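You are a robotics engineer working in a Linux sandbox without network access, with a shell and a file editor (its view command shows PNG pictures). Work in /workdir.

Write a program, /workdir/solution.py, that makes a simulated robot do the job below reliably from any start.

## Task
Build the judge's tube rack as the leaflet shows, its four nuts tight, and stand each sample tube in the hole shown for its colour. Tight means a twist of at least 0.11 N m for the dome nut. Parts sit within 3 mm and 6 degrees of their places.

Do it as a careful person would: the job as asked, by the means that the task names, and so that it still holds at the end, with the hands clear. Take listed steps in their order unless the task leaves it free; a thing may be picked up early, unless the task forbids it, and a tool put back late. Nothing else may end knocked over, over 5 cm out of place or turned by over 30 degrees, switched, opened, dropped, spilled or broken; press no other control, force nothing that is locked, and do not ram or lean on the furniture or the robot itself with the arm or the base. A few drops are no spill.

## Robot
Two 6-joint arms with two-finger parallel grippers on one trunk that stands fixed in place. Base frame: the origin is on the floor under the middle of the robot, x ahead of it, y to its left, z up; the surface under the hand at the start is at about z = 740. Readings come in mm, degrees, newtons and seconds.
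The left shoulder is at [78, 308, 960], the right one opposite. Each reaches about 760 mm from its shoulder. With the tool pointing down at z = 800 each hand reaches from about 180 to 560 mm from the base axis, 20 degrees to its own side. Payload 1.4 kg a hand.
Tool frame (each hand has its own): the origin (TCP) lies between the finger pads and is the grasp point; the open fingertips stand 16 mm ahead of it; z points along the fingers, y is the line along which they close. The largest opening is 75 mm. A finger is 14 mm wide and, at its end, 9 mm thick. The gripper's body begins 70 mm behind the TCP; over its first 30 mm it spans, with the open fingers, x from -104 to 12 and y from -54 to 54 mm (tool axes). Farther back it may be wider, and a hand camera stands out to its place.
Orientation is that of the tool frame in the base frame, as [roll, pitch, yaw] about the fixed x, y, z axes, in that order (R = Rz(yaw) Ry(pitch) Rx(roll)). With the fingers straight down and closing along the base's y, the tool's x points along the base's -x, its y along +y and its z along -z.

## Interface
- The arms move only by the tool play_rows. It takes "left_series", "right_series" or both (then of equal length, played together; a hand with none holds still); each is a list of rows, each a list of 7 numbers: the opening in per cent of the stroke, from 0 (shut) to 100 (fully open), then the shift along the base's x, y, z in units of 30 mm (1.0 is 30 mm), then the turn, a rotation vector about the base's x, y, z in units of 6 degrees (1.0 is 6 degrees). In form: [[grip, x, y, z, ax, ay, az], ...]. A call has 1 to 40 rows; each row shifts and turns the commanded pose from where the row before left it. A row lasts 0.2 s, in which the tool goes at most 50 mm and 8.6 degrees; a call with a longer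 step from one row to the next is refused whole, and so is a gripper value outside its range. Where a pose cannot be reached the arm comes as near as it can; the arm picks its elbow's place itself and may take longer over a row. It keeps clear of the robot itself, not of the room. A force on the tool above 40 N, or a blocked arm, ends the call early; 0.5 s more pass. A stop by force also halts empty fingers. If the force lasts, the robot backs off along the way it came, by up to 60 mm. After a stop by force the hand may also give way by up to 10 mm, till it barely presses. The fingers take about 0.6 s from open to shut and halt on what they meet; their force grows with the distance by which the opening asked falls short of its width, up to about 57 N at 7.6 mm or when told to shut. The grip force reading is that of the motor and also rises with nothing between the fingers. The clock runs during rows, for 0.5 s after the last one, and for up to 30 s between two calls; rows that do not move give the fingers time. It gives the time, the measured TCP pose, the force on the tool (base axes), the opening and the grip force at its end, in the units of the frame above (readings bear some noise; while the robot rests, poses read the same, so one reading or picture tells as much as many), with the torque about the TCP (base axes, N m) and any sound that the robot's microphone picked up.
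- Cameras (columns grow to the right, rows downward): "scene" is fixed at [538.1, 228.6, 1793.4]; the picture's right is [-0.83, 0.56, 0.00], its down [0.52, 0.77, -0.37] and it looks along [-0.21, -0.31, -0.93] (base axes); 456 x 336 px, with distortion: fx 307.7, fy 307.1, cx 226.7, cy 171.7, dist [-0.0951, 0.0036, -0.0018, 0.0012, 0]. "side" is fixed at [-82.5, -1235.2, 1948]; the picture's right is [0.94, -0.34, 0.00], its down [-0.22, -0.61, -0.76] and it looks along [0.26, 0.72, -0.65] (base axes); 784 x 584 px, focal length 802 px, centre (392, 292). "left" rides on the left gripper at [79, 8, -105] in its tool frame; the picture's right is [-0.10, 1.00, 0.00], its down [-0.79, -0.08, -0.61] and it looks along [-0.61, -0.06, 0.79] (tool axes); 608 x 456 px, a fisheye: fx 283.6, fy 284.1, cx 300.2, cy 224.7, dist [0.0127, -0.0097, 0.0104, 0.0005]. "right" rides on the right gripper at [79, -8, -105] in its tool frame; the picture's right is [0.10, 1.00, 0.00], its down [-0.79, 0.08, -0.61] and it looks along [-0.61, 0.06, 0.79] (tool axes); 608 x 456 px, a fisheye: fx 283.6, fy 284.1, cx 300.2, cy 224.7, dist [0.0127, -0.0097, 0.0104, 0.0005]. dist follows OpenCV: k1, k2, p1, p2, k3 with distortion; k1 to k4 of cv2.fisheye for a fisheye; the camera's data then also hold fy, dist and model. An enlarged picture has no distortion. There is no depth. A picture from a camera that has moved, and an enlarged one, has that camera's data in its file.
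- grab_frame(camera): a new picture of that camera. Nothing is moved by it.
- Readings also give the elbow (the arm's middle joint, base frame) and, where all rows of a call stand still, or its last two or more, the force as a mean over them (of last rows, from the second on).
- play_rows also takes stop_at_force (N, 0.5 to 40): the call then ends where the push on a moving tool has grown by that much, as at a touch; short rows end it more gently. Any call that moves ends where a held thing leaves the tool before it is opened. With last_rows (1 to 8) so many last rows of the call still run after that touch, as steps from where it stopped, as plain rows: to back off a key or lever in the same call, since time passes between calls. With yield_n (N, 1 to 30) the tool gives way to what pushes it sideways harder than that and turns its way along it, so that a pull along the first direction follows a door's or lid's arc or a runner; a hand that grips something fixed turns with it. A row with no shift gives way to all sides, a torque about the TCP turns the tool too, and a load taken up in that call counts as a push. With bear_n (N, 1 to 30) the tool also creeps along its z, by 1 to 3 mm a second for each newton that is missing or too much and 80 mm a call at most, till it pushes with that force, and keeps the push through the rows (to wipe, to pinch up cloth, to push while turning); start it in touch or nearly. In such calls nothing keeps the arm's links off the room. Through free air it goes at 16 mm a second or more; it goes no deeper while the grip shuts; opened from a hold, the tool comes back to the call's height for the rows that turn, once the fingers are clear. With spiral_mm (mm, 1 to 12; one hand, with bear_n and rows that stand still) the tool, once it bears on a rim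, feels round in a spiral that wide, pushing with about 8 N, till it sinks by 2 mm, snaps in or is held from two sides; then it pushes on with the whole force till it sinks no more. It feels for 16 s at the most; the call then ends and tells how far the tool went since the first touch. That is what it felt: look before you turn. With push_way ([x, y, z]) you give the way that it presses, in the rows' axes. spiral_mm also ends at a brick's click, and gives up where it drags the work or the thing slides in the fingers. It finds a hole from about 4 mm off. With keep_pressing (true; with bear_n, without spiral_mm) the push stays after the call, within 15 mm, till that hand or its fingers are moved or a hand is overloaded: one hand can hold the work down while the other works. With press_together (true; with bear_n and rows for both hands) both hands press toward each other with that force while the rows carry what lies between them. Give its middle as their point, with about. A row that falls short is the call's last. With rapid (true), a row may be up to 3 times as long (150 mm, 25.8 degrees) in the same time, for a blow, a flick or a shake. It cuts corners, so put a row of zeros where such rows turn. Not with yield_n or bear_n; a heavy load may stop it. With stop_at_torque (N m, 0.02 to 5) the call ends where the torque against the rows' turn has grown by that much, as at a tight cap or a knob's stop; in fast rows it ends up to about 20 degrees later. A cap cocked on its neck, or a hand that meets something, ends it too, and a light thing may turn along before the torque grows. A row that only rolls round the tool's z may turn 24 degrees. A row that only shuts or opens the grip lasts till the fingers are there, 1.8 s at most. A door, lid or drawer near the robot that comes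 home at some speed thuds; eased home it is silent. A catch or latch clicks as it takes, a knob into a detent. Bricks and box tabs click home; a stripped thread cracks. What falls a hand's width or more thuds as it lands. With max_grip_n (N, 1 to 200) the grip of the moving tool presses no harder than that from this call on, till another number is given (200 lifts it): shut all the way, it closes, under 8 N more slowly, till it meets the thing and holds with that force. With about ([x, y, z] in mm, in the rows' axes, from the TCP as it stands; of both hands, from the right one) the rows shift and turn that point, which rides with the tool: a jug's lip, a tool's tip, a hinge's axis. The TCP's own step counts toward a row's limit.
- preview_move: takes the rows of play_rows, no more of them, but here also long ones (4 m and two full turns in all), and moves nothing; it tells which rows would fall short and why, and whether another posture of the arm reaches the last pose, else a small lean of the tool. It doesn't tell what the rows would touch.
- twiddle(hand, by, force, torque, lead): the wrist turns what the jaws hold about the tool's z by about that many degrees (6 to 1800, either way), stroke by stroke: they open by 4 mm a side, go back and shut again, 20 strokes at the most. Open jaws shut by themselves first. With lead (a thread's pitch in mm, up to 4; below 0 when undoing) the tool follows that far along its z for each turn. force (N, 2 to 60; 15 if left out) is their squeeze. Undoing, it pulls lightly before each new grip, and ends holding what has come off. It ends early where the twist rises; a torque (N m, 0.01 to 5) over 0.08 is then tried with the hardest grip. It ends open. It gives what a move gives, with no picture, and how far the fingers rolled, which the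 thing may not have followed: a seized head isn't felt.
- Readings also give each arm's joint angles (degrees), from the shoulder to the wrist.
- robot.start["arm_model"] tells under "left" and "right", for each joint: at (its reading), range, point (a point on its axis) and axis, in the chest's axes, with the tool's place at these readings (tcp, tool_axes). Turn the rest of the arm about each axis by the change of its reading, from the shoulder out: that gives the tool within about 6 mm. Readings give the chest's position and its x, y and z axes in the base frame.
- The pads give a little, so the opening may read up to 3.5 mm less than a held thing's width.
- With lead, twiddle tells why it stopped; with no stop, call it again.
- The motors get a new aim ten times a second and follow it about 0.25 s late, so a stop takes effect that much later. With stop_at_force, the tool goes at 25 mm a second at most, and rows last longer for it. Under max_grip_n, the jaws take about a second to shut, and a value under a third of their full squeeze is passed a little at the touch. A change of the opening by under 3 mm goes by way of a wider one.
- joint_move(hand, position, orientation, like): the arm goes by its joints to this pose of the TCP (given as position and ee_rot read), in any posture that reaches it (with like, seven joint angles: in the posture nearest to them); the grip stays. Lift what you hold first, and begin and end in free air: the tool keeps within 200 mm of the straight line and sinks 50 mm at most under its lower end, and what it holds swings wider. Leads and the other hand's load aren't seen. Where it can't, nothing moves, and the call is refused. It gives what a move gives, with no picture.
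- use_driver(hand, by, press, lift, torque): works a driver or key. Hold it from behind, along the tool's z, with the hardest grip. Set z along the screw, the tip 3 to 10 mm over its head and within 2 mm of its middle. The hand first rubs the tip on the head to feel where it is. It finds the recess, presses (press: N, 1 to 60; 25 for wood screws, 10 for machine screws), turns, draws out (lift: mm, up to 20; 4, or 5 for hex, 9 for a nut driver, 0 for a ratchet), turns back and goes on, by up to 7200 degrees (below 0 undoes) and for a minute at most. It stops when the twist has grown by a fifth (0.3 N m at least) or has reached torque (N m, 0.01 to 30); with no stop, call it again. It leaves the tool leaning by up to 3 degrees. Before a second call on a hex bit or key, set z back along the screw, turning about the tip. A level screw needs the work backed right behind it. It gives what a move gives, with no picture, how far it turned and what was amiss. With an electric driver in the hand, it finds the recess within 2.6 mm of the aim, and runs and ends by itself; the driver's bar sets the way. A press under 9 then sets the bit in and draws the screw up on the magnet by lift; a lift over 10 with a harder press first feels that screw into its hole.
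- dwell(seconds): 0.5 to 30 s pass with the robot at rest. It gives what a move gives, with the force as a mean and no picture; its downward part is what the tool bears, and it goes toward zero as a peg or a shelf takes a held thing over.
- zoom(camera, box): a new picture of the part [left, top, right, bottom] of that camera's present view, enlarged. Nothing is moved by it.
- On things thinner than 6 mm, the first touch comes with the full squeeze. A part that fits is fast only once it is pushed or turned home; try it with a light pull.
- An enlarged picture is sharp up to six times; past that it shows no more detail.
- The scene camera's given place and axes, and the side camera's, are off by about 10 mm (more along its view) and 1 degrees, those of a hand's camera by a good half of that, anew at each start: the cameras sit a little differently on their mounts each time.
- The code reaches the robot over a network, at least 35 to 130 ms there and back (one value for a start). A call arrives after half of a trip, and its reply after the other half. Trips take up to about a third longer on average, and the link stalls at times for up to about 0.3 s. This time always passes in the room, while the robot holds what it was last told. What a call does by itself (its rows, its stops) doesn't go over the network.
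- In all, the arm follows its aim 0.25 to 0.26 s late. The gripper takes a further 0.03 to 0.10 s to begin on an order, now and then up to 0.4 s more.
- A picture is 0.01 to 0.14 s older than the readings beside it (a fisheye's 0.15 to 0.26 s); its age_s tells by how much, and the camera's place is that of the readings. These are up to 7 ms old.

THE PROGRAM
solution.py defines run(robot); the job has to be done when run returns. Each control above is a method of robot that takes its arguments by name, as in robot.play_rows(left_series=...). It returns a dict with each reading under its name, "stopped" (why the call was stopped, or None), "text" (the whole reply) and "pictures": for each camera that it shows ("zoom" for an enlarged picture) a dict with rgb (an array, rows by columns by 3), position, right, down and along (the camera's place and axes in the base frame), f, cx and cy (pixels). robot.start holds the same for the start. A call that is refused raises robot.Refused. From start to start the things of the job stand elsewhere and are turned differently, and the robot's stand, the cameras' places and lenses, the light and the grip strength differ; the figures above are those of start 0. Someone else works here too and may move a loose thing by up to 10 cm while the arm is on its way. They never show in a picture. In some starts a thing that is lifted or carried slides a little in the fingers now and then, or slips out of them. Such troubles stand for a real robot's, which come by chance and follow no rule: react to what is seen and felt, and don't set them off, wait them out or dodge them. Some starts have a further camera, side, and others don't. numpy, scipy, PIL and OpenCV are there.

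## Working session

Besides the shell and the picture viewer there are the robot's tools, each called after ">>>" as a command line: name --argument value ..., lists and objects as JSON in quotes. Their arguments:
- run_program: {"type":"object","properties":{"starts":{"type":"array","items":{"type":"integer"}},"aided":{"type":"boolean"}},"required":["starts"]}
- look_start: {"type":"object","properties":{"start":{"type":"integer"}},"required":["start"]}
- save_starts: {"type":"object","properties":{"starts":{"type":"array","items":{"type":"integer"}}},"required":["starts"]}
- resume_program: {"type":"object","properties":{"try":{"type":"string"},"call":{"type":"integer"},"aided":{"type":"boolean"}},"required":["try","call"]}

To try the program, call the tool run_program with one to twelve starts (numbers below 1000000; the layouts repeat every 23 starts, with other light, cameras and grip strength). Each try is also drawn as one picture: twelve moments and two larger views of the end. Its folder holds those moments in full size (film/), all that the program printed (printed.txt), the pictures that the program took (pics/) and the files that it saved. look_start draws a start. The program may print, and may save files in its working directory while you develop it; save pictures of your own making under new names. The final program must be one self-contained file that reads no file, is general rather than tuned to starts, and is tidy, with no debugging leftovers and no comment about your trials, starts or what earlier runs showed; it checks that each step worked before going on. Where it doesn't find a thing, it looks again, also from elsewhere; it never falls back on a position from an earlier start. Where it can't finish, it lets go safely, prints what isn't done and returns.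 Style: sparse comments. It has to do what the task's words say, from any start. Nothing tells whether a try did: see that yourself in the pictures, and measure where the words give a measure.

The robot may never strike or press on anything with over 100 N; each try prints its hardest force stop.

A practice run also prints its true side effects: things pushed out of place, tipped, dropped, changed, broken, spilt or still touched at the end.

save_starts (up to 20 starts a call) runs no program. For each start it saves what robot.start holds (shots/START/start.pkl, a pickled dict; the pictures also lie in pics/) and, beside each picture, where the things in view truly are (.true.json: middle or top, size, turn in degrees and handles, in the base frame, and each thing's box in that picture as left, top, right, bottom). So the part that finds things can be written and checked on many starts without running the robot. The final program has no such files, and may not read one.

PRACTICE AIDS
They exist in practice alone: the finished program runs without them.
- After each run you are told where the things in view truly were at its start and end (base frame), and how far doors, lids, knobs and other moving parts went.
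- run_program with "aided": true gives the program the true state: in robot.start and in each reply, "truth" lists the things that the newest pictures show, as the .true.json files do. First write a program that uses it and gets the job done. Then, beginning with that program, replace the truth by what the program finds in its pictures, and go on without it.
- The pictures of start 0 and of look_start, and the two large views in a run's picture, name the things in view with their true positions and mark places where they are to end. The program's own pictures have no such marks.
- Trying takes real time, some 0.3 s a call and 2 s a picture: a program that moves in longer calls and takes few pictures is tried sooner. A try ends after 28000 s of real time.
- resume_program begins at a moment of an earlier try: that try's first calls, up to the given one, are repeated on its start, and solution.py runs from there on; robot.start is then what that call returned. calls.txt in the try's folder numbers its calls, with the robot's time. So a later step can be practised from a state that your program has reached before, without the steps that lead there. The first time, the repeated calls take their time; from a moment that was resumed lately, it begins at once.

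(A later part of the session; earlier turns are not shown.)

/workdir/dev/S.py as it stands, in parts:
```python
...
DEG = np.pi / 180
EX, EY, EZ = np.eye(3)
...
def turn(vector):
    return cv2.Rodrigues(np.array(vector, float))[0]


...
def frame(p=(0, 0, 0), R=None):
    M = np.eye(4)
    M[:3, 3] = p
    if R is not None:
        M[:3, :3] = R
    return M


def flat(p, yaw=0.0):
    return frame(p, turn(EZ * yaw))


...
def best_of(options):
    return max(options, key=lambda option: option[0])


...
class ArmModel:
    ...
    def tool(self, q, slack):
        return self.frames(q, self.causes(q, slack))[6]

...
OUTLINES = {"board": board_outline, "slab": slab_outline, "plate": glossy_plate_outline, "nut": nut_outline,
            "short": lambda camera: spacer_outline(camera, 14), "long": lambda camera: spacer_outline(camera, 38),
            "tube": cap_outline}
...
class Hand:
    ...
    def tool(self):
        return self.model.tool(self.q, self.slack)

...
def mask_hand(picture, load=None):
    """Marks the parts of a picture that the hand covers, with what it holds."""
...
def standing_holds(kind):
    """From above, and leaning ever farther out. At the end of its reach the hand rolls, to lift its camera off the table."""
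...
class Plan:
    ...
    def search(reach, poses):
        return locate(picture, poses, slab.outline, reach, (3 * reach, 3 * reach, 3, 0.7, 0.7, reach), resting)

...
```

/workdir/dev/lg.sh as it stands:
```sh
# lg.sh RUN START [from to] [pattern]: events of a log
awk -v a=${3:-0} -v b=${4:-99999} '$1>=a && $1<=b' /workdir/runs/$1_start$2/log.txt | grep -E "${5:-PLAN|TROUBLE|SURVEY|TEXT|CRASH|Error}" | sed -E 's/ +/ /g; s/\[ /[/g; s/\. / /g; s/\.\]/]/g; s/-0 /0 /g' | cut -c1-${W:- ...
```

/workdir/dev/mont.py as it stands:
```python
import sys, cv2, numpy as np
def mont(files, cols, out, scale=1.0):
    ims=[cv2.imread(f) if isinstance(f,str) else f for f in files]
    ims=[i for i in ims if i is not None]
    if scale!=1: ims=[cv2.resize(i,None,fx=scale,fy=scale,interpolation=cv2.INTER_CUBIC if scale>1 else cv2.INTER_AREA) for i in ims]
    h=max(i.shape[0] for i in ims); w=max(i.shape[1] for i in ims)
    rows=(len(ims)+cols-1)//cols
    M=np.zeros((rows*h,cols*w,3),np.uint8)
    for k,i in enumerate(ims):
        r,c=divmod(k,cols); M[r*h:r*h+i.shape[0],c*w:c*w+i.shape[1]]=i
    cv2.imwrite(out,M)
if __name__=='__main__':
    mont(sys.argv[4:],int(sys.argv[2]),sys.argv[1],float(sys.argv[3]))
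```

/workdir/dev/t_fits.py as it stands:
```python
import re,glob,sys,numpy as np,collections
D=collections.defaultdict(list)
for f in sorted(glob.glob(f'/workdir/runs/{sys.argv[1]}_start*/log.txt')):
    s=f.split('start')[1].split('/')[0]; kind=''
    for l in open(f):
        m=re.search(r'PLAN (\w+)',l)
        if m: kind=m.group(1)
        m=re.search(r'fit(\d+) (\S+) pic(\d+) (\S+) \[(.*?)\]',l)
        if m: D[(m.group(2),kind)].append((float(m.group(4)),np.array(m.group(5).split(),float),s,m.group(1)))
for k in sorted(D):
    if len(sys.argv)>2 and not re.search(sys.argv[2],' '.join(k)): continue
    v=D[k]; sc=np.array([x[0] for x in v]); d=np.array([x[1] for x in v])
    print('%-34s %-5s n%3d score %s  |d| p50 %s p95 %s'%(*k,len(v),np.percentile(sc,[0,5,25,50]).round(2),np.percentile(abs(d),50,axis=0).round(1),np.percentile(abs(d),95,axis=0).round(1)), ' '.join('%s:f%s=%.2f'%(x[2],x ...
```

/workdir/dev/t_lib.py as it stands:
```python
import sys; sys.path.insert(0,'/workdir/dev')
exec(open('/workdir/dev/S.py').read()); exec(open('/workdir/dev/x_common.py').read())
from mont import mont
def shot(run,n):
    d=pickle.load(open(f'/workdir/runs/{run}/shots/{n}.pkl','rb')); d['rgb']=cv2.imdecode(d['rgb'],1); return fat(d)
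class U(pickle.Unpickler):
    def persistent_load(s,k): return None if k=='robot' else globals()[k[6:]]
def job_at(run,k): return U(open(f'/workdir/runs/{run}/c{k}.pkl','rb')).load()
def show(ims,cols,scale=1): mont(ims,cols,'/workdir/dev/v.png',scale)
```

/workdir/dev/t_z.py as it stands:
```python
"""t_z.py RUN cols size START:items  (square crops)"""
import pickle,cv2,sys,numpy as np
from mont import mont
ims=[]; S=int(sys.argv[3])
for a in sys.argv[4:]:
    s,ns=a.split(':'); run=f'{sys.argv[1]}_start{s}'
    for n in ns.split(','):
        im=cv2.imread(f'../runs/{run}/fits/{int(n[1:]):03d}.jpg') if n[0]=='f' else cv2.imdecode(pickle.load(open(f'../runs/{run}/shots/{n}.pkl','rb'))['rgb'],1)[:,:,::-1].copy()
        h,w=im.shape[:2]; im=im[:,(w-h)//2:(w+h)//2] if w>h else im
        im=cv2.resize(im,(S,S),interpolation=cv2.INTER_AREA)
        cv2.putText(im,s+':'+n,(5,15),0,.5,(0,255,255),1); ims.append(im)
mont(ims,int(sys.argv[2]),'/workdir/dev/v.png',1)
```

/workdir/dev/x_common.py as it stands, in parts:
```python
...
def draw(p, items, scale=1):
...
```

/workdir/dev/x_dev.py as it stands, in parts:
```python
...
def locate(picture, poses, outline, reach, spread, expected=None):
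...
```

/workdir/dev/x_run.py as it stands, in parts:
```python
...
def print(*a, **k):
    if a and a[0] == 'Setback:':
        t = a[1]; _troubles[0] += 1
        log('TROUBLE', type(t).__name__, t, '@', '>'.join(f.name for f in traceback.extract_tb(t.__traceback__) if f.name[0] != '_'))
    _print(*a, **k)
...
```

```bash
cd /workdir; cat src/a_geom.py | sed -n 1,216p
```

```text
"""Builds the tube rack and stands the sample tubes in it as the leaflet shows.

Lengths are in mm, angles in radians, poses are 4x4 matrices in the base frame.
"""
import contextlib
import copy
import itertools

import cv2
import numpy as np
from numpy.linalg import inv, norm
from scipy.spatial.transform import Rotation

DEG = np.pi / 180
EX, EY, EZ = np.eye(3)
TABLE = 740.0
MAP_X, MAP_Y = (160, 904), (-620, 682)
SIZES = {"short": (14, 6), "long": (38, 6), "nut": (18, 7.5), "tube": (112, 8.3)}
SMALL = ("short", "long", "nut")
COUNTS = {"base": 1, "plate": 2, "short": 4, "long": 4, "nut": 4, "tube": 6}


# ---------------------------------------------------------------- geometry

def turn(vector):
    return cv2.Rodrigues(np.array(vector, float))[0]


def turn_vector(R):
    return Rotation.from_matrix(R[:3, :3]).as_rotvec()


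def frame(p=(0, 0, 0), R=None):
    M = np.eye(4)
    M[:3, 3] = p
    if R is not None:
        M[:3, :3] = R
    return M


def flat(p, yaw=0.0):
    return frame(p, turn(EZ * yaw))


def step(x):
    return frame(x[:3], turn(x[3:]))


def unstep(M):
    return np.r_[M[:3, 3], turn_vector(M)]


def apply(M, P):
    return np.asarray(P, float) @ M[:3, :3].T + M[:3, 3]


def shifted(M, d):
    return frame(M[:3, 3] + d, M[:3, :3])


def yaw_of(M):
    return np.arctan2(M[1, 0], M[0, 0])


def wrap(a, period=2 * np.pi):
    return (a + period / 2) % period - period / 2


def unit(v):
    return v / np.maximum(norm(v, axis=-1, keepdims=True), 1e-9)


def cross(a, b):
    a, b = np.asarray(a), np.asarray(b)
    return a[..., [1, 2, 0]] * b[..., [2, 0, 1]] - a[..., [2, 0, 1]] * b[..., [1, 2, 0]]


def adjoint(M):
    A = np.zeros((6, 6))
    A[:3, :3] = A[3:, 3:] = M[:3, :3]
    A[:3, 3:] = cross(M[:3, 3], M[:3, :3].T).T
    return A


def facing(heading, lean=0.0, roll=0.0):
    """Tool axes for fingers that point down and lean toward a heading, away from their camera."""
    return turn(EZ * heading) @ turn(EY * (np.pi - lean)) @ turn(EZ * roll)


def best_of(options):
    return max(options, key=lambda option: option[0])


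def grid(*axes):
    return np.stack(np.meshgrid(*axes, indexing="ij"), -1).reshape(-1, len(axes))


# ---------------------------------------------------------------- kinematics

LINKS = np.array([(0, 0, 0), (20, 0, 0), (0, 0, 264), (-60, 0, 245), (0, 0, 74), (0, 0, 35)], float)
AXES = (2, 1, 1, 1, 0, 2)
TCP = np.array([44, 0, 131.3])
LOWER = np.array([-140, -88, 2, -88, -88, -118]) * DEG
UPPER = np.array([140, 118, 175, 88, 88, 118]) * DEG
STRAIGHT = np.arctan2(60, 245)
LINK_WEIGHTS = np.array([0, 1.4, 1.0, 0.45, 0.4, 0.7]) * 9.81e-3
LINK_CENTRES = np.array([(0, 0, 0), (0, 0, 132), (-50, 0, 125), (-10, 0, 55), (0, 0, 10), (10, 0, 45)], float)


def chain(root, q, flaws=None):
    """The frames of the six joints and of the tool."""
    M, frames = frame(root), []
    for j in range(6):
        M = M @ (frame(LINKS[j]) if flaws is None else flaws[j]) @ frame(R=turn(np.eye(3)[AXES[j]] * q[j]))
        frames.append(M)
    return frames + [M @ frame(TCP)]


def joints_for(root, M):
    """Joint angles of the ideal arm, elbow up, and by how much the pose is out of its reach."""
    R = M[:3, :3]
    wrist = M[:3, 3] - R @ (TCP + LINKS[5]) - root
    swing = np.arctan2(wrist[1], wrist[0])
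    A = turn(-EZ * swing) @ R
    pitch = np.arctan2(A[0, 2], A[2, 2]) % (2 * np.pi)
    out, up = np.hypot(*wrist[:2]) - 20 - 74 * np.sin(pitch), wrist[2] - 74 * np.cos(pitch)
    upper, fore, span = 264, norm(LINKS[3]), np.hypot(out, up)
    bend = np.arccos(np.clip((span ** 2 - upper ** 2 - fore ** 2) / (2 * upper * fore), -1, 1))
    lift = np.arctan2(out, up) - np.arctan2(fore * np.sin(bend), upper + fore * np.cos(bend))
    q = [swing, lift, bend + STRAIGHT, pitch - lift - bend - STRAIGHT,
         -np.arcsin(np.clip(A[1, 2], -1, 1)), np.arctan2(A[1, 0], A[1, 1])]
    return np.array(q), span - upper - fore


def gravity_torques(frames):
    centres = np.array([apply(F, c) for F, c in zip(frames, LINK_CENTRES)])
    return np.array([cross(LINK_WEIGHTS[j:] @ (centres[j:] - frames[j][:3, 3]), -EZ) @ frames[j][:3, AXES[j]]
                     for j in range(6)])


class ArmModel:
    """Where tool and camera truly are for given joint readings.

    The parameters are a small displacement of each joint and of the camera, and for each joint
    its sag, two terms of uneven gearing and its play.
    """

    def __init__(self, root, mount):
        self.root, self.nominal_mount = root, mount
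        flaws = np.tile([0.4, 0.4, 0.4, 0.1 * DEG, 0.1 * DEG, 0.1 * DEG], (6, 1))
        flaws[0, :5] = 3, 3, 3, 0.5 * DEG, 0.5 * DEG
        flaws[range(6), 3 + np.array(AXES)] = np.array([1, 1.5, 1.5, 2.5, 2.5, 3]) * DEG
        bends = np.array([[0, 0.1, 0.15, 0.4, 0.6, 0.6], [0.2] * 6, [0.2] * 6, [0.05] * 6]) * DEG
        self.spread = np.r_[flaws.ravel(), 3, 3, 6.5, [0.37 * DEG] * 3, bends.ravel()]
        self.usual = np.r_[np.zeros(60), [-0.07 * DEG] * 6]
        self.set(np.zeros(66))

    def set(self, scaled):
        self.scaled = scaled
        x = self.usual + scaled * self.spread
        self.flaws = [frame(LINKS[j]) @ step(x[6 * j:6 * j + 6]) for j in range(6)]
        self.offsets = x[:36].reshape(6, 6)[range(6), 3 + np.array(AXES)]
        self.mount = self.nominal_mount @ step(x[36:42])
        self.bends = x[42:].reshape(4, 6)

    def lower(self, by):
        self.set(self.scaled - np.eye(66)[2] * by / self.spread[2])

    def causes(self, q, slack):
        return np.array([gravity_torques(chain(self.root, q)), np.sin(2 * q), np.cos(2 * q), slack])

    def frames(self, q, causes):
        return chain(self.root, q + np.sum(self.bends * causes, 0), self.flaws)

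    def tool(self, q, slack):
        return self.frames(q, self.causes(q, slack))[6]

    def camera(self, q, causes):
        """The camera's pose, and its motion in its own axes for each scaled parameter."""
        frames = self.frames(q, causes)
        pose = frames[6] @ self.mount
        back = inv(pose)
        before = [frame(self.root)] + frames[:5]
        blocks = [adjoint(back @ F @ flaw) for F, flaw in zip(before, self.flaws)]
        about = np.array([A[:, 3 + axis] for A, axis in zip(blocks, AXES)]).T
        return pose, np.hstack(blocks + [np.eye(6)] + [about * c for c in causes]) * self.spread

    def guess(self, M):
        """Rough joint readings for a pose, and by how much it is out of reach, which is worked out finely where it is close."""
        q, short = joints_for(self.root, M)
        if abs(short) < 12:
            q, short = joints_for(self.root, chain(self.root, q)[6] @ inv(self.tool(q - self.offsets, np.zeros(6))) @ M)
        return q - self.offsets, short

    def solve(self, M, slack, q=None):
        """The joint readings that bring the tool to a pose, or None."""
        q = self.guess(M)[0] if q is None else q.copy()
        causes = self.causes(q, slack)
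        weights = np.array([1, 1, 1, 200, 200, 200])
        for attempt in range(10):
            frames = self.frames(q, causes)
            back = inv(frames[6])
            error = unstep(back @ M) * weights
            if norm(error) < 0.05:
                return q
            J = np.array([adjoint(back @ F)[:, 3 + axis] * weights for F, axis in zip(frames, AXES)]).T
            q = q + np.clip(np.linalg.solve(J.T @ J + 4 * np.eye(6), J.T @ error), -0.3, 0.3)
            q[2] = max(q[2], STRAIGHT + 3 * DEG - self.offsets[2], STRAIGHT + 3 * DEG)
            if attempt < 2:
                causes = self.causes(q, slack)
        return q if norm(error) < 1.5 else None


def joint_room(q):
    """The least angle left to a joint's end or to the straightened elbow."""
    return min((q - LOWER).min(), (UPPER - q).min(), q[2] - STRAIGHT - 3 * DEG)
```

```bash
cd /workdir; W=150 bash dev/lg.sh 037 103 225 400 'PLAN|TROUBLE|fit' ; W=150 bash dev/lg.sh 037 114 330 900 'PLAN|TROUBLE|PECK|seat|again|TEXT' | head -50; python3 dev/t_fits.py 037 | cut -c1-150
```

```text
 227 fit008 reach_for.examine_again pic34 0.74 [-0.1 0.1 -0.1 -0.1 0.1 0 ] 
 239 fit009 examine_slab.search pic35 0.91 [-0.4 0.5 -0.6 -0.1 0 0.1] 91 91 91 76 79
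 239 fit010 examine_held.best_of pic36 0.54 [0.8 0.6 1.2 -0.5 0 0 ] 44 40 41 43 44 33 41 43 39 54 45 47 27 29 41 45
 239 TROUBLE Trouble the short does not sit well in the fingers @ work>advance>add>move>thread_on>seek>hover>measure_held
 254 fit011 examine_part.search_part pic37 0.84 [0.1 0.8 -0.4 0 0 0 ] 84 26 38 40 40
 254 PLAN short [311 32 740] right lean 0 cost 0.2 -> rack [-63 -19 0] drop 0
 268 fit012 examine_part.search_part pic38 0.85 [-0.2 0.3 -0.9 0 0 0 ] 85 29 51 49 49
 271 fit013 reach_for.examine_again pic39 0.73 [-0.3 0.2 -0.1 0 -0.1 0 ] 
 283 fit014 examine_slab.search pic40 0.89 [1 0.8 -0.1 0.1 0 0 ] 89 89 89 89 89
 283 fit015 examine_held.best_of pic41 0.73 [-0.3 0.4 0.3 0.1 -0.1 0 ] 72 71 73
 283 fit016 hover.examine_tip pic41 0.84 [0 0.5 0.7 0 0 0 ] 
 296 fit017 thread_on.examine_seat pic42 0.78 [-0.4 -0.4 -0.6 -0.3 0.1 0 ] 
 296 PLAN short [443 368 740] left lean 0 cost 0.3 -> rack [63 19 0] drop 0
 313 fit018 examine_part.search_part pic43 0.82 [0.6 0.2 -0.4 0 0 0 ] 82 23 47 44 48
 317 fit019 reach_for.examine_again pic44 0.76 [0.4 -0.5 0.3 -0.1 0.1 0 ] 
 328 fit020 examine_slab.search pic45 0.86 [-2.9 -2.7 0.7 0.3 -0.3 0.3] 86 86 86 85 86
 328 fit021 examine_held.best_of pic46 0.76 [-0.4 0.4 0.6 -0.4 -0.4 0 ] 75 70 76
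 328 fit022 hover.examine_tip pic46 0.83 [0.1 -0.3 -0.2 0 0 0 ] 
 342 fit023 thread_on.examine_seat pic47 0.76 [1.2 1.8 0.4 0.4 0.4 0 ] 
 342 PLAN short [612 111 740] left lean 25 cost 1.0 -> rack [63 -19 0] drop 0
 352 fit024 examine_part.search_part pic48 0.77 [-1.2 0.4 1.3 0 0 0 ] 77 32 38 37 33
 355 fit025 reach_for.examine_again pic49 0.74 [-0.5 0.5 -2.3 0 0.1 0 ] 
 371 fit026 examine_slab.search pic50 0.87 [1 0.2 0.6 0 0.2 0.2] 87 87 84 79 74
 371 fit027 examine_held.best_of pic51 0.55 [3.3 2.5 5.2 -0.1 -0.2 0 ] 20 23 22 54 55 55 24 51 43 44 55 53 21 30 31 40
 371 TROUBLE Trouble the short does not sit well in the fingers @ work>advance>add>move>thread_on>seek>hover>measure_held
 387 fit028 examine_part.search_part pic52 0.50 [-0.3 -1.3 0 0 0 0.8] 35 28 35 36 35 42 40 37 20 22 23 48 50 44
 387 TROUBLE Lost a small part is not where it was @ work>recover>put_aside>set_down>examine>examine_part
 342 PECK short -9.2 aside 0.5
 349 fit024 thread_on.examine_seat pic47 0.22 [2.3 -2.8 0.5 -0.4 -0.1 0 ] 
 354 fit026 confirm.examine_seat pic49 0.40 [-0.1 -0.5 -0.2 0 0 0 ] 22 40
 354 TROUBLE Lost a short is not in its place @ work>advance>confirm
 502 PLAN short [676 68 740] left lean 46 cost 3.7 -> [295 -60 740] drop 0
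 518 fit031 reach_for.examine_again pic82 0.87 [-1.3 -1 -0.6 0 -0.1 0 ] 
 540 PLAN short [295 -60 740] left lean 0 cost 0.1 -> rack [-63 19 0] drop 0
 554 fit034 reach_for.examine_again pic85 0.82 [0.2 0.7 -0.7 0.1 0 0 ] 
 576 PECK short -7.6 aside 0.4
 583 fit038 thread_on.examine_seat pic88 0.80 [-1.1 -1.5 0.1 0.7 0.2 0 ] 
 583 PLAN short lying [365 126 746] left lean 50 cost 8.0 -> rack [-63 -19 0] drop 30
 591 PLAN short lying [365 123 746] left lean 65 rough cost 10.9 -> [295 -210 740] drop 0
 608 fit041 reach_for.examine_again pic91 0.11 [0.2 1.8 -2.2 0 0 0 ] 
 608 TROUBLE Lost a short is no longer where it was @ work>advance>add>move>pick>reach_for>examine_again
 738 PLAN short [647 180 740] left lean 36 cost 2.8 -> rack [-63 -19 0] drop 15
 749 PLAN long [429 77 740] left lean 0 cost 0.0 -> [295 -60 740] drop 0
 762 fit045 reach_for.examine_again pic121 0.84 [0.2 -0.2 -0.1 0 0 0 ] 
 783 PLAN short lying [400 70 746] left lean 50 cost 9.1 -> rack [-63 -19 0] drop 45
 801 fit048 reach_for.examine_again pic124 0.76 [-0.3 -0.9 -0.9 0 0 0 ] 
 826 PECK short -5.0 aside 0.8
 833 PECK short -8.6 aside 0.8
 839 fit052 thread_on.examine_seat pic127 0.73 [-1.5 -0.6 -0.2 -0.1 0 0 ] 
 839 PLAN plate [508 13 758] left lean 30 cost 1.2 -> rack [0 0 18] drop 0
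 852 fit054 reach_for.examine_again pic129 0.86 [0.8 0.8 -0.9 0 0.1 0 ] 
 875 fit056 hover.examine_again pic131 0.57 [0.8 -1.4 3.7 0 0 -0.1] 
 881 PECK plate -4.2 aside 13.4
 884 TROUBLE Trouble something is in the hand's way @ work>advance>add>move>thread_on>seek>peck>trim
confirm.examine_seat               nut   n  2 score [0.21 0.24 0.37 0.53]  |d| p50 [ 1.6  0.9  4.9  0.8  0.2 11. ] p95 [ 2.5  1.2  5.3  1.2  0.3 18.8]
confirm.examine_seat               short n  1 score [0.4 0.4 0.4 0.4]  |d| p50 [0.1 0.5 0.2 0.  0.  0. ] p95 [0.1 0.5 0.2 0.  0.  0. ] 114:f026=0.40
examine.examine_tube               tube  n 21 score [0.93 0.94 0.95 0.95]  |d| p50 [0.4 0.9 0.9 0.  0.  0. ] p95 [1.2 2.3 3.1 0.  0.  0.1] 
examine_held.best_of               long  n 45 score [0.75 0.77 0.84 0.87]  |d| p50 [0.8 0.3 1.  0.1 0.3 0. ] p95 [2.6 0.5 2.7 0.4 0.7 0. ] 
examine_held.best_of               nut   n 50 score [0.5  0.69 0.85 0.88]  |d| p50 [1.1 0.3 0.7 0.2 0.6 0.6] p95 [3.1 0.7 2.7 1.  1.6 3.5] 97:f101=0.5
examine_held.best_of               plate n 24 score [0.75 0.8  0.83 0.86]  |d| p50 [0.9 0.6 1.2 0.1 0.1 0.1] p95 [1.9 1.7 3.5 0.3 0.4 0.6] 
examine_held.best_of               short n 56 score [0.54 0.6  0.76 0.85]  |d| p50 [1.  0.3 0.9 0.1 0.6 0. ] p95 [2.7 2.1 3.1 0.5 1.1 0. ] 103:f010=0.
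examine_held.best_of               tube  n 25 score [0.71 0.72 0.83 0.92]  |d| p50 [0.3 0.3 1.3 0.1 0.3 0. ] p95 [0.9 0.9 3.  0.2 1.1 0. ] 
examine_part.search_part                 n  2 score [0.69 0.7  0.74 0.8 ]  |d| p50 [0.5 0.2 0.2 0.  0.  0.2] p95 [0.6 0.2 0.4 0.  0.  0.5] 
examine_part.search_part           long  n 89 score [0.28 0.4  0.71 0.85]  |d| p50 [0.5 0.3 0.4 0.  0.  0. ] p95 [2.2 1.6 1.6 0.1 0.  5.8] 105:f076=0.
examine_part.search_part           nut   n 76 score [0.41 0.72 0.76 0.81]  |d| p50 [0.4 0.4 0.6 0.  0.  3.4] p95 [1.4 1.3 1.1 0.  0.  9.6] 99:f093=0.4
examine_part.search_part           short n106 score [0.35 0.39 0.76 0.81]  |d| p50 [0.4 0.4 0.4 0.  0.  0. ] p95 [1.4 1.5 1.3 0.  0.  5.7] 96:f037=0.3
examine_slab.search                base  n 14 score [0.78 0.82 0.86 0.87]  |d| p50 [2.2 2.2 1.7 0.2 0.2 1.3] p95 [11.2  8.8  2.6  0.7  0.6  7.8] 
examine_slab.search                long  n 45 score [0.46 0.58 0.8  0.84]  |d| p50 [0.9 0.9 0.9 0.2 0.3 0.3] p95 [2.7 3.4 3.4 0.7 1.  0.9] 94:f045=0.4
examine_slab.search                nut   n126 score [0.51 0.67 0.81 0.85]  |d| p50 [0.8 0.9 1.1 0.4 0.2 0.3] p95 [3.6 2.9 3.2 1.2 0.7 1.3] 94:f106=0.5
examine_slab.search                plate n 47 score [0.66 0.75 0.82 0.85]  |d| p50 [1.5 1.1 1.4 0.2 0.2 0.3] p95 [3.9 3.9 3.4 0.8 0.7 0.8] 
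examine_slab.search                short n 57 score [0.71 0.77 0.85 0.87]  |d| p50 [1.  1.1 0.7 0.2 0.2 0.2] p95 [3.2 3.8 2.8 0.8 0.5 0.6] 
examine_slab.search                tube  n 25 score [0.54 0.56 0.68 0.72]  |d| p50 [1.1 0.7 0.7 0.6 0.2 0.2] p95 [5.4 3.3 3.6 1.1 0.7 2.4] 109:f123=0.
hover.examine_again                plate n 24 score [0.24 0.34 0.59 0.67]  |d| p50 [0.5 0.6 0.8 0.1 0.1 0.1] p95 [1.3 1.8 3.1 0.2 0.3 0.3] 99:f040=0.2
hover.examine_tip                  long  n 45 score [0.   0.56 0.68 0.81]  |d| p50 [0.4 0.5 0.7 0.  0.  0. ] p95 [1.8 1.6 1.6 0.  0.  0. ] 109:f064=0.
hover.examine_tip                  nut   n 48 score [0.44 0.5  0.7  0.78]  |d| p50 [0.6 0.9 0.8 0.  0.  0. ] p95 [1.8 1.6 1.5 0.  0.  0. ] 114:f099=0.
hover.examine_tip                  short n 54 score [0.   0.55 0.7  0.82]  |d| p50 [0.4 0.3 0.7 0.  0.  0. ] p95 [1.5 1.3 2.  0.  0.  0. ] 105:f027=0.
reach_for.examine_again            base  n  7 score [0.86 0.86 0.87 0.88]  |d| p50 [1.2 0.7 0.2 0.1 0.1 0.2] p95 [2.2 1.  1.3 0.3 0.3 0.4] 
reach_for.examine_again            long  n 54 score [0.69 0.71 0.78 0.82]  |d| p50 [0.4 0.4 0.7 0.1 0.1 0. ] p95 [1.5 1.5 1.8 0.2 0.2 0.1] 
reach_for.examine_again            nut   n 54 score [0.08 0.69 0.75 0.78]  |d| p50 [0.8 0.6 1.2 0.  0.  0. ] p95 [1.8 1.6 3.3 0.1 0.1 0.1] 99:f123=0.0
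reach_for.examine_again            plate n 22 score [0.65 0.72 0.77 0.81]  |d| p50 [0.2 0.8 0.4 0.1 0.1 0.1] p95 [1.7 1.8 1.7 0.2 0.2 0.2] 
reach_for.examine_again            short n 59 score [0.11 0.66 0.72 0.76]  |d| p50 [0.5 0.6 0.6 0.  0.1 0. ] p95 [1.3 1.7 2.2 0.1 0.1 0.1] 114:f041=0.
reach_for.examine_again            tube  n 21 score [0.93 0.93 0.94 0.95]  |d| p50 [0.3 0.5 0.6 0.  0.  0. ] p95 [0.8 1.1 1.4 0.1 0.1 0. ] 
screw_down.examine_seat            nut   n 38 score [0.21 0.68 0.86 0.89]  |d| p50 [ 0.6  0.5  5.4  1.2  0.9 20.8] p95 [ 1.4  1.4  6.9  3.2  3.1 50.2]
thread_on.examine_seat             long  n 43 score [0.71 0.72 0.76 0.78]  |d| p50 [0.7 0.6 0.8 0.4 0.4 0. ] p95 [2.3 1.4 2.  0.8 1.1 0. ] 
thread_on.examine_seat             nut   n 37 score [0.73 0.76 0.82 0.87]  |d| p50 [ 1.1  0.9  4.6  1.   0.8 20.3] p95 [ 2.3  2.4  6.5  2.6  2.3 50.5]
thread_on.examine_seat             plate n 21 score [0.55 0.59 0.66 0.71]  |d| p50 [0.5 0.7 0.6 0.5 0.3 0.1] p95 [2.2 1.8 1.5 1.2 0.8 0.5] 
thread_on.examine_seat             short n 48 score [0.22 0.66 0.73 0.76]  |d| p50 [0.6 0.8 0.5 0.4 0.2 0. ] p95 [2.  2.1 1.2 0.7 0.4 0. ] 114:f024=0.
thread_on.examine_seat             tube  n 21 score [0.91 0.93 0.93 0.95]  |d| p50 [0.6 0.5 0.7 0.2 0.2 0. ] p95 [1.9 1.3 1.7 0.6 1.3 0. ] 
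```

```bash
cd /workdir; W=150 bash dev/lg.sh 037 114 315 349 . | tail -12;  W=150 bash dev/lg.sh 037 114 874 886 . | tail -9; cd dev; python3 t_z.py 037 6 300 103:36,f10,51,f27,52,f28 114:46,47,49,f55,f56,131 99:f40,f94,197 94:f45,f106 109:f123
```

```text
 338 l onward.line [318.2 135.3 836.9] lag [0.6 0.8 -1.6] F [-1 -1 2] M 0.01 -0.02 0.02 yaw 136 op 11.0 
 339 l onward.line [317.3 134.5 835.5] lag [0 0.1 -1.8] F [-3 2 1] M 0.02 -0.05 -0.02 yaw 136 op 11.0 
 340 l onward.line [318.1 134.3 835.8] lag [0.5 -0.5 -1.3] F [2 0 0] M 0.04 0.06 0.04 yaw 136 op 11.0 
 342 l onward.line [317 135.3 822.5] lag [-0.2 -0.4 -1.5] F [0 1 1] M -0.08 0.03 -0.03 yaw 136 op 11.0 
 342 PECK short -9.2 aside 0.5
 345 l onward.line [317.9 134.9 779.8] lag [0.1 -0.5 -1.5] F [0 0 2] M -0.02 0.03 -0.02 yaw 136 op 11.0 
 346 l let_go.fingers [318.8 136 779.1] lag [0.8 0.2 -2.3] F [0 0 2] M -0.01 0.02 0.0 yaw 136 op 18.9 
 348 l glide.line [319.2 135.7 845.8] lag [0.4 -0.3 -3.4] F [0 0 -2] M 0.01 0.0 0.0 yaw 136 op 18.9 
 349 l move.thread_on [318 135.9 844.3] lag [0.4 -0.3 -3.4] F [1 0 -2] M 0.01 0.02 -0.01 yaw 136 op 18.9 
 349 fit024 thread_on.examine_seat pic47 0.22 [2.3 -2.8 0.5 -0.4 -0.1 0 ] 
 349 CHECKPOINT c8 time 348.9 cpu 84
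 349 STEP 8 calls 185 parts 3 wall 766
 877 l onward.line [336.3 74.5 830.4] lag [1.3 0.9 0.1] F [-3 2 4] M 0.26 0.14 0.0 yaw 125 op 56.8 
 878 l onward.line [336.6 74 830 ] lag [1.2 0.9 1.5] F [-2 1 11] M 0.4 0.13 0.05 yaw 125 op 56.8 
 879 l onward.line [336.2 73.8 829.7] lag [0.7 0.8 2.8] F [-4 2 15] M 0.45 0.18 0.03 yaw 125 op 56.8 
 881 l onward.line [345.7 64.1 820.3] lag [9.7 -9 8.3] F [-3 3 8] M -0.25 -0.12 -0.01 yaw 125 op 56.8 
 881 PECK plate -4.2 aside 13.4
 883 l glide.line [342.6 67.4 829.7] lag [5.9 -6.5 1.5] F [1 -1 -2] M -0.12 -0.02 0.03 yaw 125 op 56.8 
 884 l onward.line [340.8 70.7 832.3] lag [11.3 -11.5 6.2] F [1 -2 -0] M -0.07 -0.05 0.01 yaw 125 op 56.8 
 884 TROUBLE Trouble something is in the hand's way @ work>advance>add>move>thread_on>seek>peck>trim
 886 l glide.line [342.5 70.3 852.1] lag [1 0.8 -1.2] F [0 1 -2] M -0.02 -0.01 -0.01 yaw 125 op 56.8 
```

View /workdir/dev/v.png

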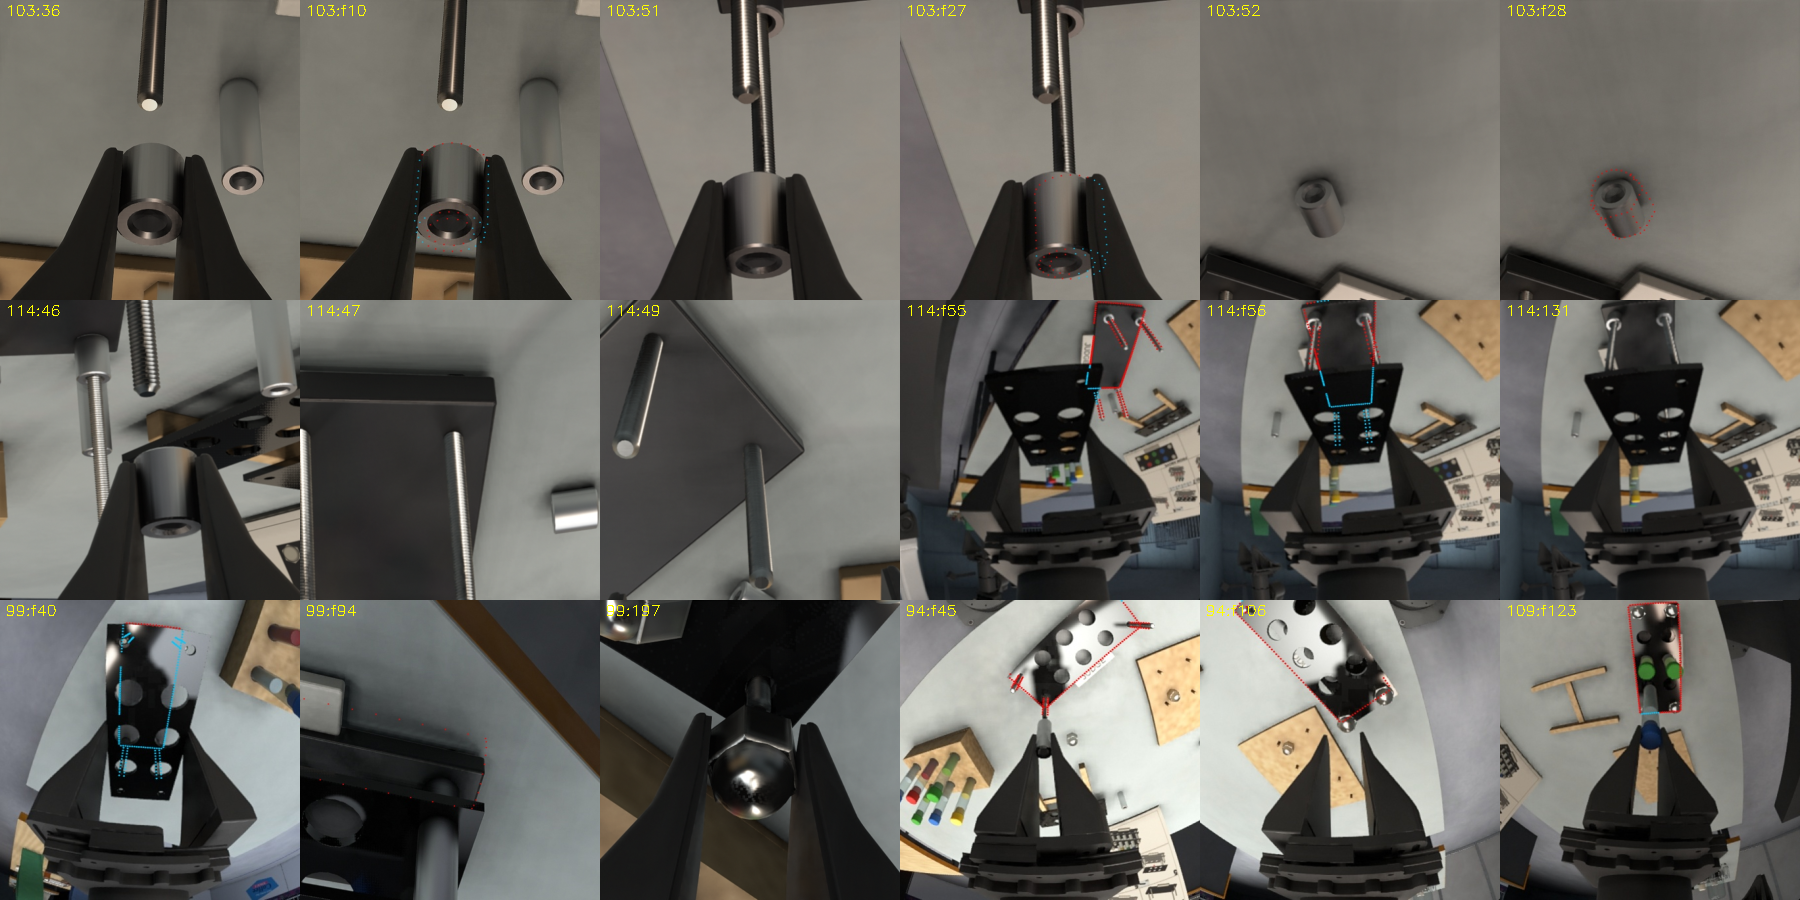

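```bash
cd /workdir; W=150 bash dev/lg.sh 037 114 300 337 'fit|AIM|PLAN'; python3 - <<'EOF'
import re,glob,collections
st=collections.defaultdict(list)
for f in sorted(glob.glob('runs/037_start*/log.txt')):
    cur=None
    for l in open(f):
        if ' PLAN ' in l:
            m=re.search(r'PLAN (\w+) .*lean (\d+).*-> (rack)?',l); cur=[] if m.group(3) else None
            if cur is not None: st[m.group(1),int(m.group(2))].append(cur)
        m=re.search(r'PECK \w+ (\S+) aside (\S+)',l)
        if m and cur is not None: cur.append((float(m.group(1)),float(m.group(2))))
for k in sorted(st): print(k,' '.join(str(len(c))+('!' if c and c[-1][1]>2.5 else '') for c in st[k]))
EOF
```

```text
 304 fit015 thread_on.examine_seat pic40 0.72 [-0.5 0.4 -0.2 -0.2 -0.1 0 ] 
 304 PLAN short [630 138 740] left lean 36 cost 2.9 -> rack [-63 19 0] drop 15
 316 fit016 examine_part.search_part pic41 0.81 [1 0.2 -0.7 0 0 0 ] 81 26 38 39 33
 320 fit017 reach_for.examine_again pic42 0.81 [-1.3 0 0.1 0 0.1 0 ] 
 331 fit018 examine_slab.search pic43 0.79 [2.3 -1.6 -3.1 0.7 0 -0.1] 79 75 79 78 79
 331 fit019 examine_held.best_of pic44 0.68 [-0.3 -2.5 0.9 0.2 0.6 0 ] 59 59 60 65 59 58 51 53 56 68 60 61 38 44 45 67
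 334 fit020 hover.examine_tip pic44 0.83 [1.6 0.6 0.2 0 0 0 ] 
 336 fit021 examine_slab.search pic45 0.76 [0 -1.2 -3.9 0.4 0.1 -0.2] 76 76 76 76 76
 336 fit022 examine_held.best_of pic46 0.69 [0.5 -0.1 -0.2 0.5 0.1 0 ] 50 69 65
 336 fit023 hover.examine_tip pic46 0.64 [1.4 0.4 1.5 0 0 0 ] 
 336 AIM short lacking 5.2 slid 2.8 along -7.8 rayz -0.27 [0 0 0]
('long', 0) 1 2 1 1 3 1 1 1 2 5 2 1 3 1 1 1 1 1 2 1 1 1 1 1
('long', 12) 3 1 1 1 1 1
('long', 15) 1
('long', 25) 1 1 1 1 1 3 1 1 1 1
('long', 35) 1
('long', 36) 3
('nut', 0) 2 2 2 2 4 3 2 2 2 2 2 6 0 3 0 2
('nut', 12) 3 2 2 2 2 0 2 9 3 0
('nut', 25) 2 11 3 2 3 2 2 2 2 3
('nut', 36) 2 3 2 2 3 6! 0
('plate', 0) 3 1
('plate', 15) 1 1 1
('plate', 30) 1 1 1 6 1! 4 7
('plate', 35) 1! 2 1 1
('plate', 45) 1 1 1 1 1
('plate', 52) 3
('short', 0) 1 1 1 1 1 1 1 1 3 1 1 1 1 1 3 1 1 1 1 2 1 1 1 1
('short', 12) 0 1 2 2 1 1 1 1 0
('short', 15) 3 1 3 3
('short', 25) 0 4 1 6 1
('short', 35) 1
('short', 36) 1 0 1 1 0 1! 2 1
('short', 42) 1
('short', 50) 0 2
('tube', 0) 1 1 1 1 1 1
('tube', 12) 1 1 1 1 1 1 1 1 1 1 1
('tube', 25) 1 1! 1
('tube', 36) 1
```

```bash
cd /workdir/dev; cat x_dev.py | head -70; cat > t_h.py <<'EOF'
from t_lib import *
ims=[]
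for s,n,kind,lean in ((103,36,'short',12),(103,51,'short',25),(114,44,'short',36),(114,46,'short',36),(97,113,'nut',0),(99,197,'nut',0),(103,41,'short',0),(103,46,'short',0)):
    hold=[h for h in standing_holds(kind) if abs(np.degrees(np.arcsin(-h.tool[2,0]))-lean)<1][0]
    p=mask_hand(shot(f'037_start{s}',n)); held=inv(hold.tool); line=f'{s} {n}'; best=(0,)
    t0=time.time()
    for a in range(-36,37,6):
        r=[locate(p,[p.tool@frame(EZ*11,turn(EY*a*DEG))@frame(-EZ*11)@held@flat((0,0,0),b*DEG)],OUTLINES[kind],6,(1.5,1.5,1.5,2,2,8)) for b in ((0,) if kind=='short' else (30,))]
        sc,pose=best_of(r); line+=' %d'%(100*sc); best=max(best,(sc,a,pose),key=lambda b:b[0])
    print(line,'|',best[1],(inv(p.tool)@best[2])[:3,3].round(1),held[:3,3].round(1),'%.1fs'%(time.time()-t0))
    ims.append(cv2.resize(draw(p,[(best[2],OUTLINES[kind])],1),(400,400)))
show(ims,4)
EOF
python3 t_h.py
```

```text
import sys, types, os, traceback
_mod = sys.modules.setdefault(__name__, types.ModuleType(__name__))
_out = open('log.txt', 'a'); _n = [0]; _now = [0.0]
def log(*a):
    _flush()
    print('%5.0f' % _now[0], *a, file=_out, flush=True)
def _who(k=2):
    f = sys._getframe(k); names = []
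    while f and len(names) < 2:
        if not f.f_code.co_name.startswith(('_', '<', 'locate')): names.append(f.f_code.co_name)
        f = f.f_back
    return '.'.join(names[::-1])
_locate = locate; _fits = []
def locate(picture, poses, outline, reach, spread, expected=None):
    score, pose = _locate(picture, poses, outline, reach, spread, expected)
    key = (_who(), getattr(picture, 'number', -1))
    if _fits and _fits[0][0] != key: _flush()
    _fits.append((key, score, pose, poses[0] if expected is None else expected, picture, outline))
    if len(_fits) == 1: _fits.append(None)
    best = max((f for f in _fits if f), key=lambda f: f[1])
    if best[2] is pose: _fits[1] = None; _drawn[0] = draw(picture, [(pose, outline)])
    return score, pose
_drawn = [None]
def _flush():
    if not _fits: return
    all_ = [f for f in _fits if f]; key, score, pose, ref, picture, outline = max(all_, key=lambda f: f[1]); _fits.clear(); _n[0] += 1
    log(' fit%03d' % _n[0], key[0], 'pic%d' % key[1], '%.2f' % score, (unstep(inv(ref) @ pose) / (1, 1, 1, DEG, DEG, DEG)).round(1), ' '.join('%.0f' % (100 * f[1]) for f in all_[:16]) if len(all_) > 1 else '')
    os.makedirs('fits', exist_ok=True); cv2.imwrite('fits/%03d.jpg' % _n[0], _drawn[0])
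_picture = Hand.picture
def _pic(self, data):
    p = _picture(self, data); os.makedirs('shots', exist_ok=True); p.number = len(os.listdir('shots'))
    pickle.dump(slim(p) | dict(rgb=cv2.imencode('.png', p.rgb)[1]), open('shots/%d.pkl' % p.number, 'wb')); return p
Hand.picture = _pic
_read = Hand.read
def _rd(self, reply):
    _read(self, reply); _now[0] = reply['time']
    if hasattr(self, 'aim'):
        log('  ', self.name[0], _who(3), self.tool[:3, 3].round(1), 'lag', (self.reading[:3, 3] - getattr(self, '_goal', self.aim)[:3, 3]).round(1), 'F', self.force.round(0), 'M', *reply[self.name + '_moment'], 'yaw %.0f' % (yaw_of(self.tool) / DEG), 'op', self.opening, (reply['stopped'] or '')[:70])
Hand.read = _rd
_rows = Hand.rows
def _rw(self, poses):
    self._goal = poses[-1]; return _rows(self, poses)
Hand.rows = _rw
class _P(pickle.Pickler):
    def persistent_id(self, o):
        if o is _robot[0]: return 'robot'
        if isinstance(o, type) and o.__module__ == __name__: return 'class ' + o.__name__
class _U(pickle.Unpickler):
    def persistent_load(self, k): return _robot[0] if k == 'robot' else globals()[k[6:]]
_robot = [None]
def checkpoint(job, name):
    job.calibration.sightings = []
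    for h in job.hands:
        h.reply = {k: v for k, v in h.reply.items() if k != 'pictures'}
        if h.lens is not None: h.lens.rgb = None; h.lens.cache = {}
    _P(open(f'{name}.pkl', 'wb')).dump(job); log('CHECKPOINT', name, 'time', _now[0], 'cpu %.0f' % time.process_time())
def restore(robot, path):
    _robot[0] = robot; return _U(open(path, 'rb')).load()
def from_survey(robot, cls, n):
    _robot[0] = robot; job = cls(robot); hands, _ = load_state(f'/workdir/runs/019_start{n}/state.pkl', robot)
    for h, g in zip(job.hands, hands): h.__dict__.update({k: v for k, v in g.__dict__.items() if k in ('slack', 'grip', 'reading', 'q', 'aim', 'opening')}); h.parked = True
    pics = [fat(d, job.hands) for d in pickle.load(open(f'/workdir/runs/019_start{n}/log.pkl', 'rb'))]
    for h in job.hands: h.lens = copy.copy(next(p for p in pics if p.hand is h))
    job.surveys = 1; job.take_in(pics); return job
START = int(os.getcwd().split('start')[-1].split('_')[0]) if 'start' in os.getcwd() else 0
103 36 42 38 31 34 39 38 39 68 48 35 43 38 40 | 6 [ 0.6  0.7 20.7] [ 1.9  0.  20.1] 0.7s
103 51 29 26 31 29 43 50 57 54 60 44 55 60 46 | 30 [ 7.  -3.2 16. ] [ 4.4  0.  20.4] 0.6s
114 44 36 38 28 38 45 53 58 46 66 65 60 50 41 | 12 [ 6.4  2.3 17.7] [ 6.5  0.  19.9] 0.6s
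114 46 44 36 42 42 49 54 62 66 74 70 60 49 45 | 12 [ 6.7 -2.5 17.3] [ 6.5  0.  19.9] 0.6s
97 113 59 53 43 39 34 32 29 24 29 28 27 32 38 | -36 [-7.9  2.8 13.2] [ 0.   0.  17.5] 0.7s
99 197 60 51 58 51 58 47 63 79 63 47 25 32 36 | 6 [ 0.5  0.3 16.3] [ 0.   0.  17.5] 0.6s
103 41 38 12 27 31 42 38 72 39 36 36 33 37 42 | 0 [-0.3  0.5 19.7] [ 0.  0. 19.] 0.6s
103 46 43 26 25 36 37 32 75 28 30 22 42 31 40 | 0 [-0.7  0.3 18.7] [ 0.  0. 19.] 0.7s
```

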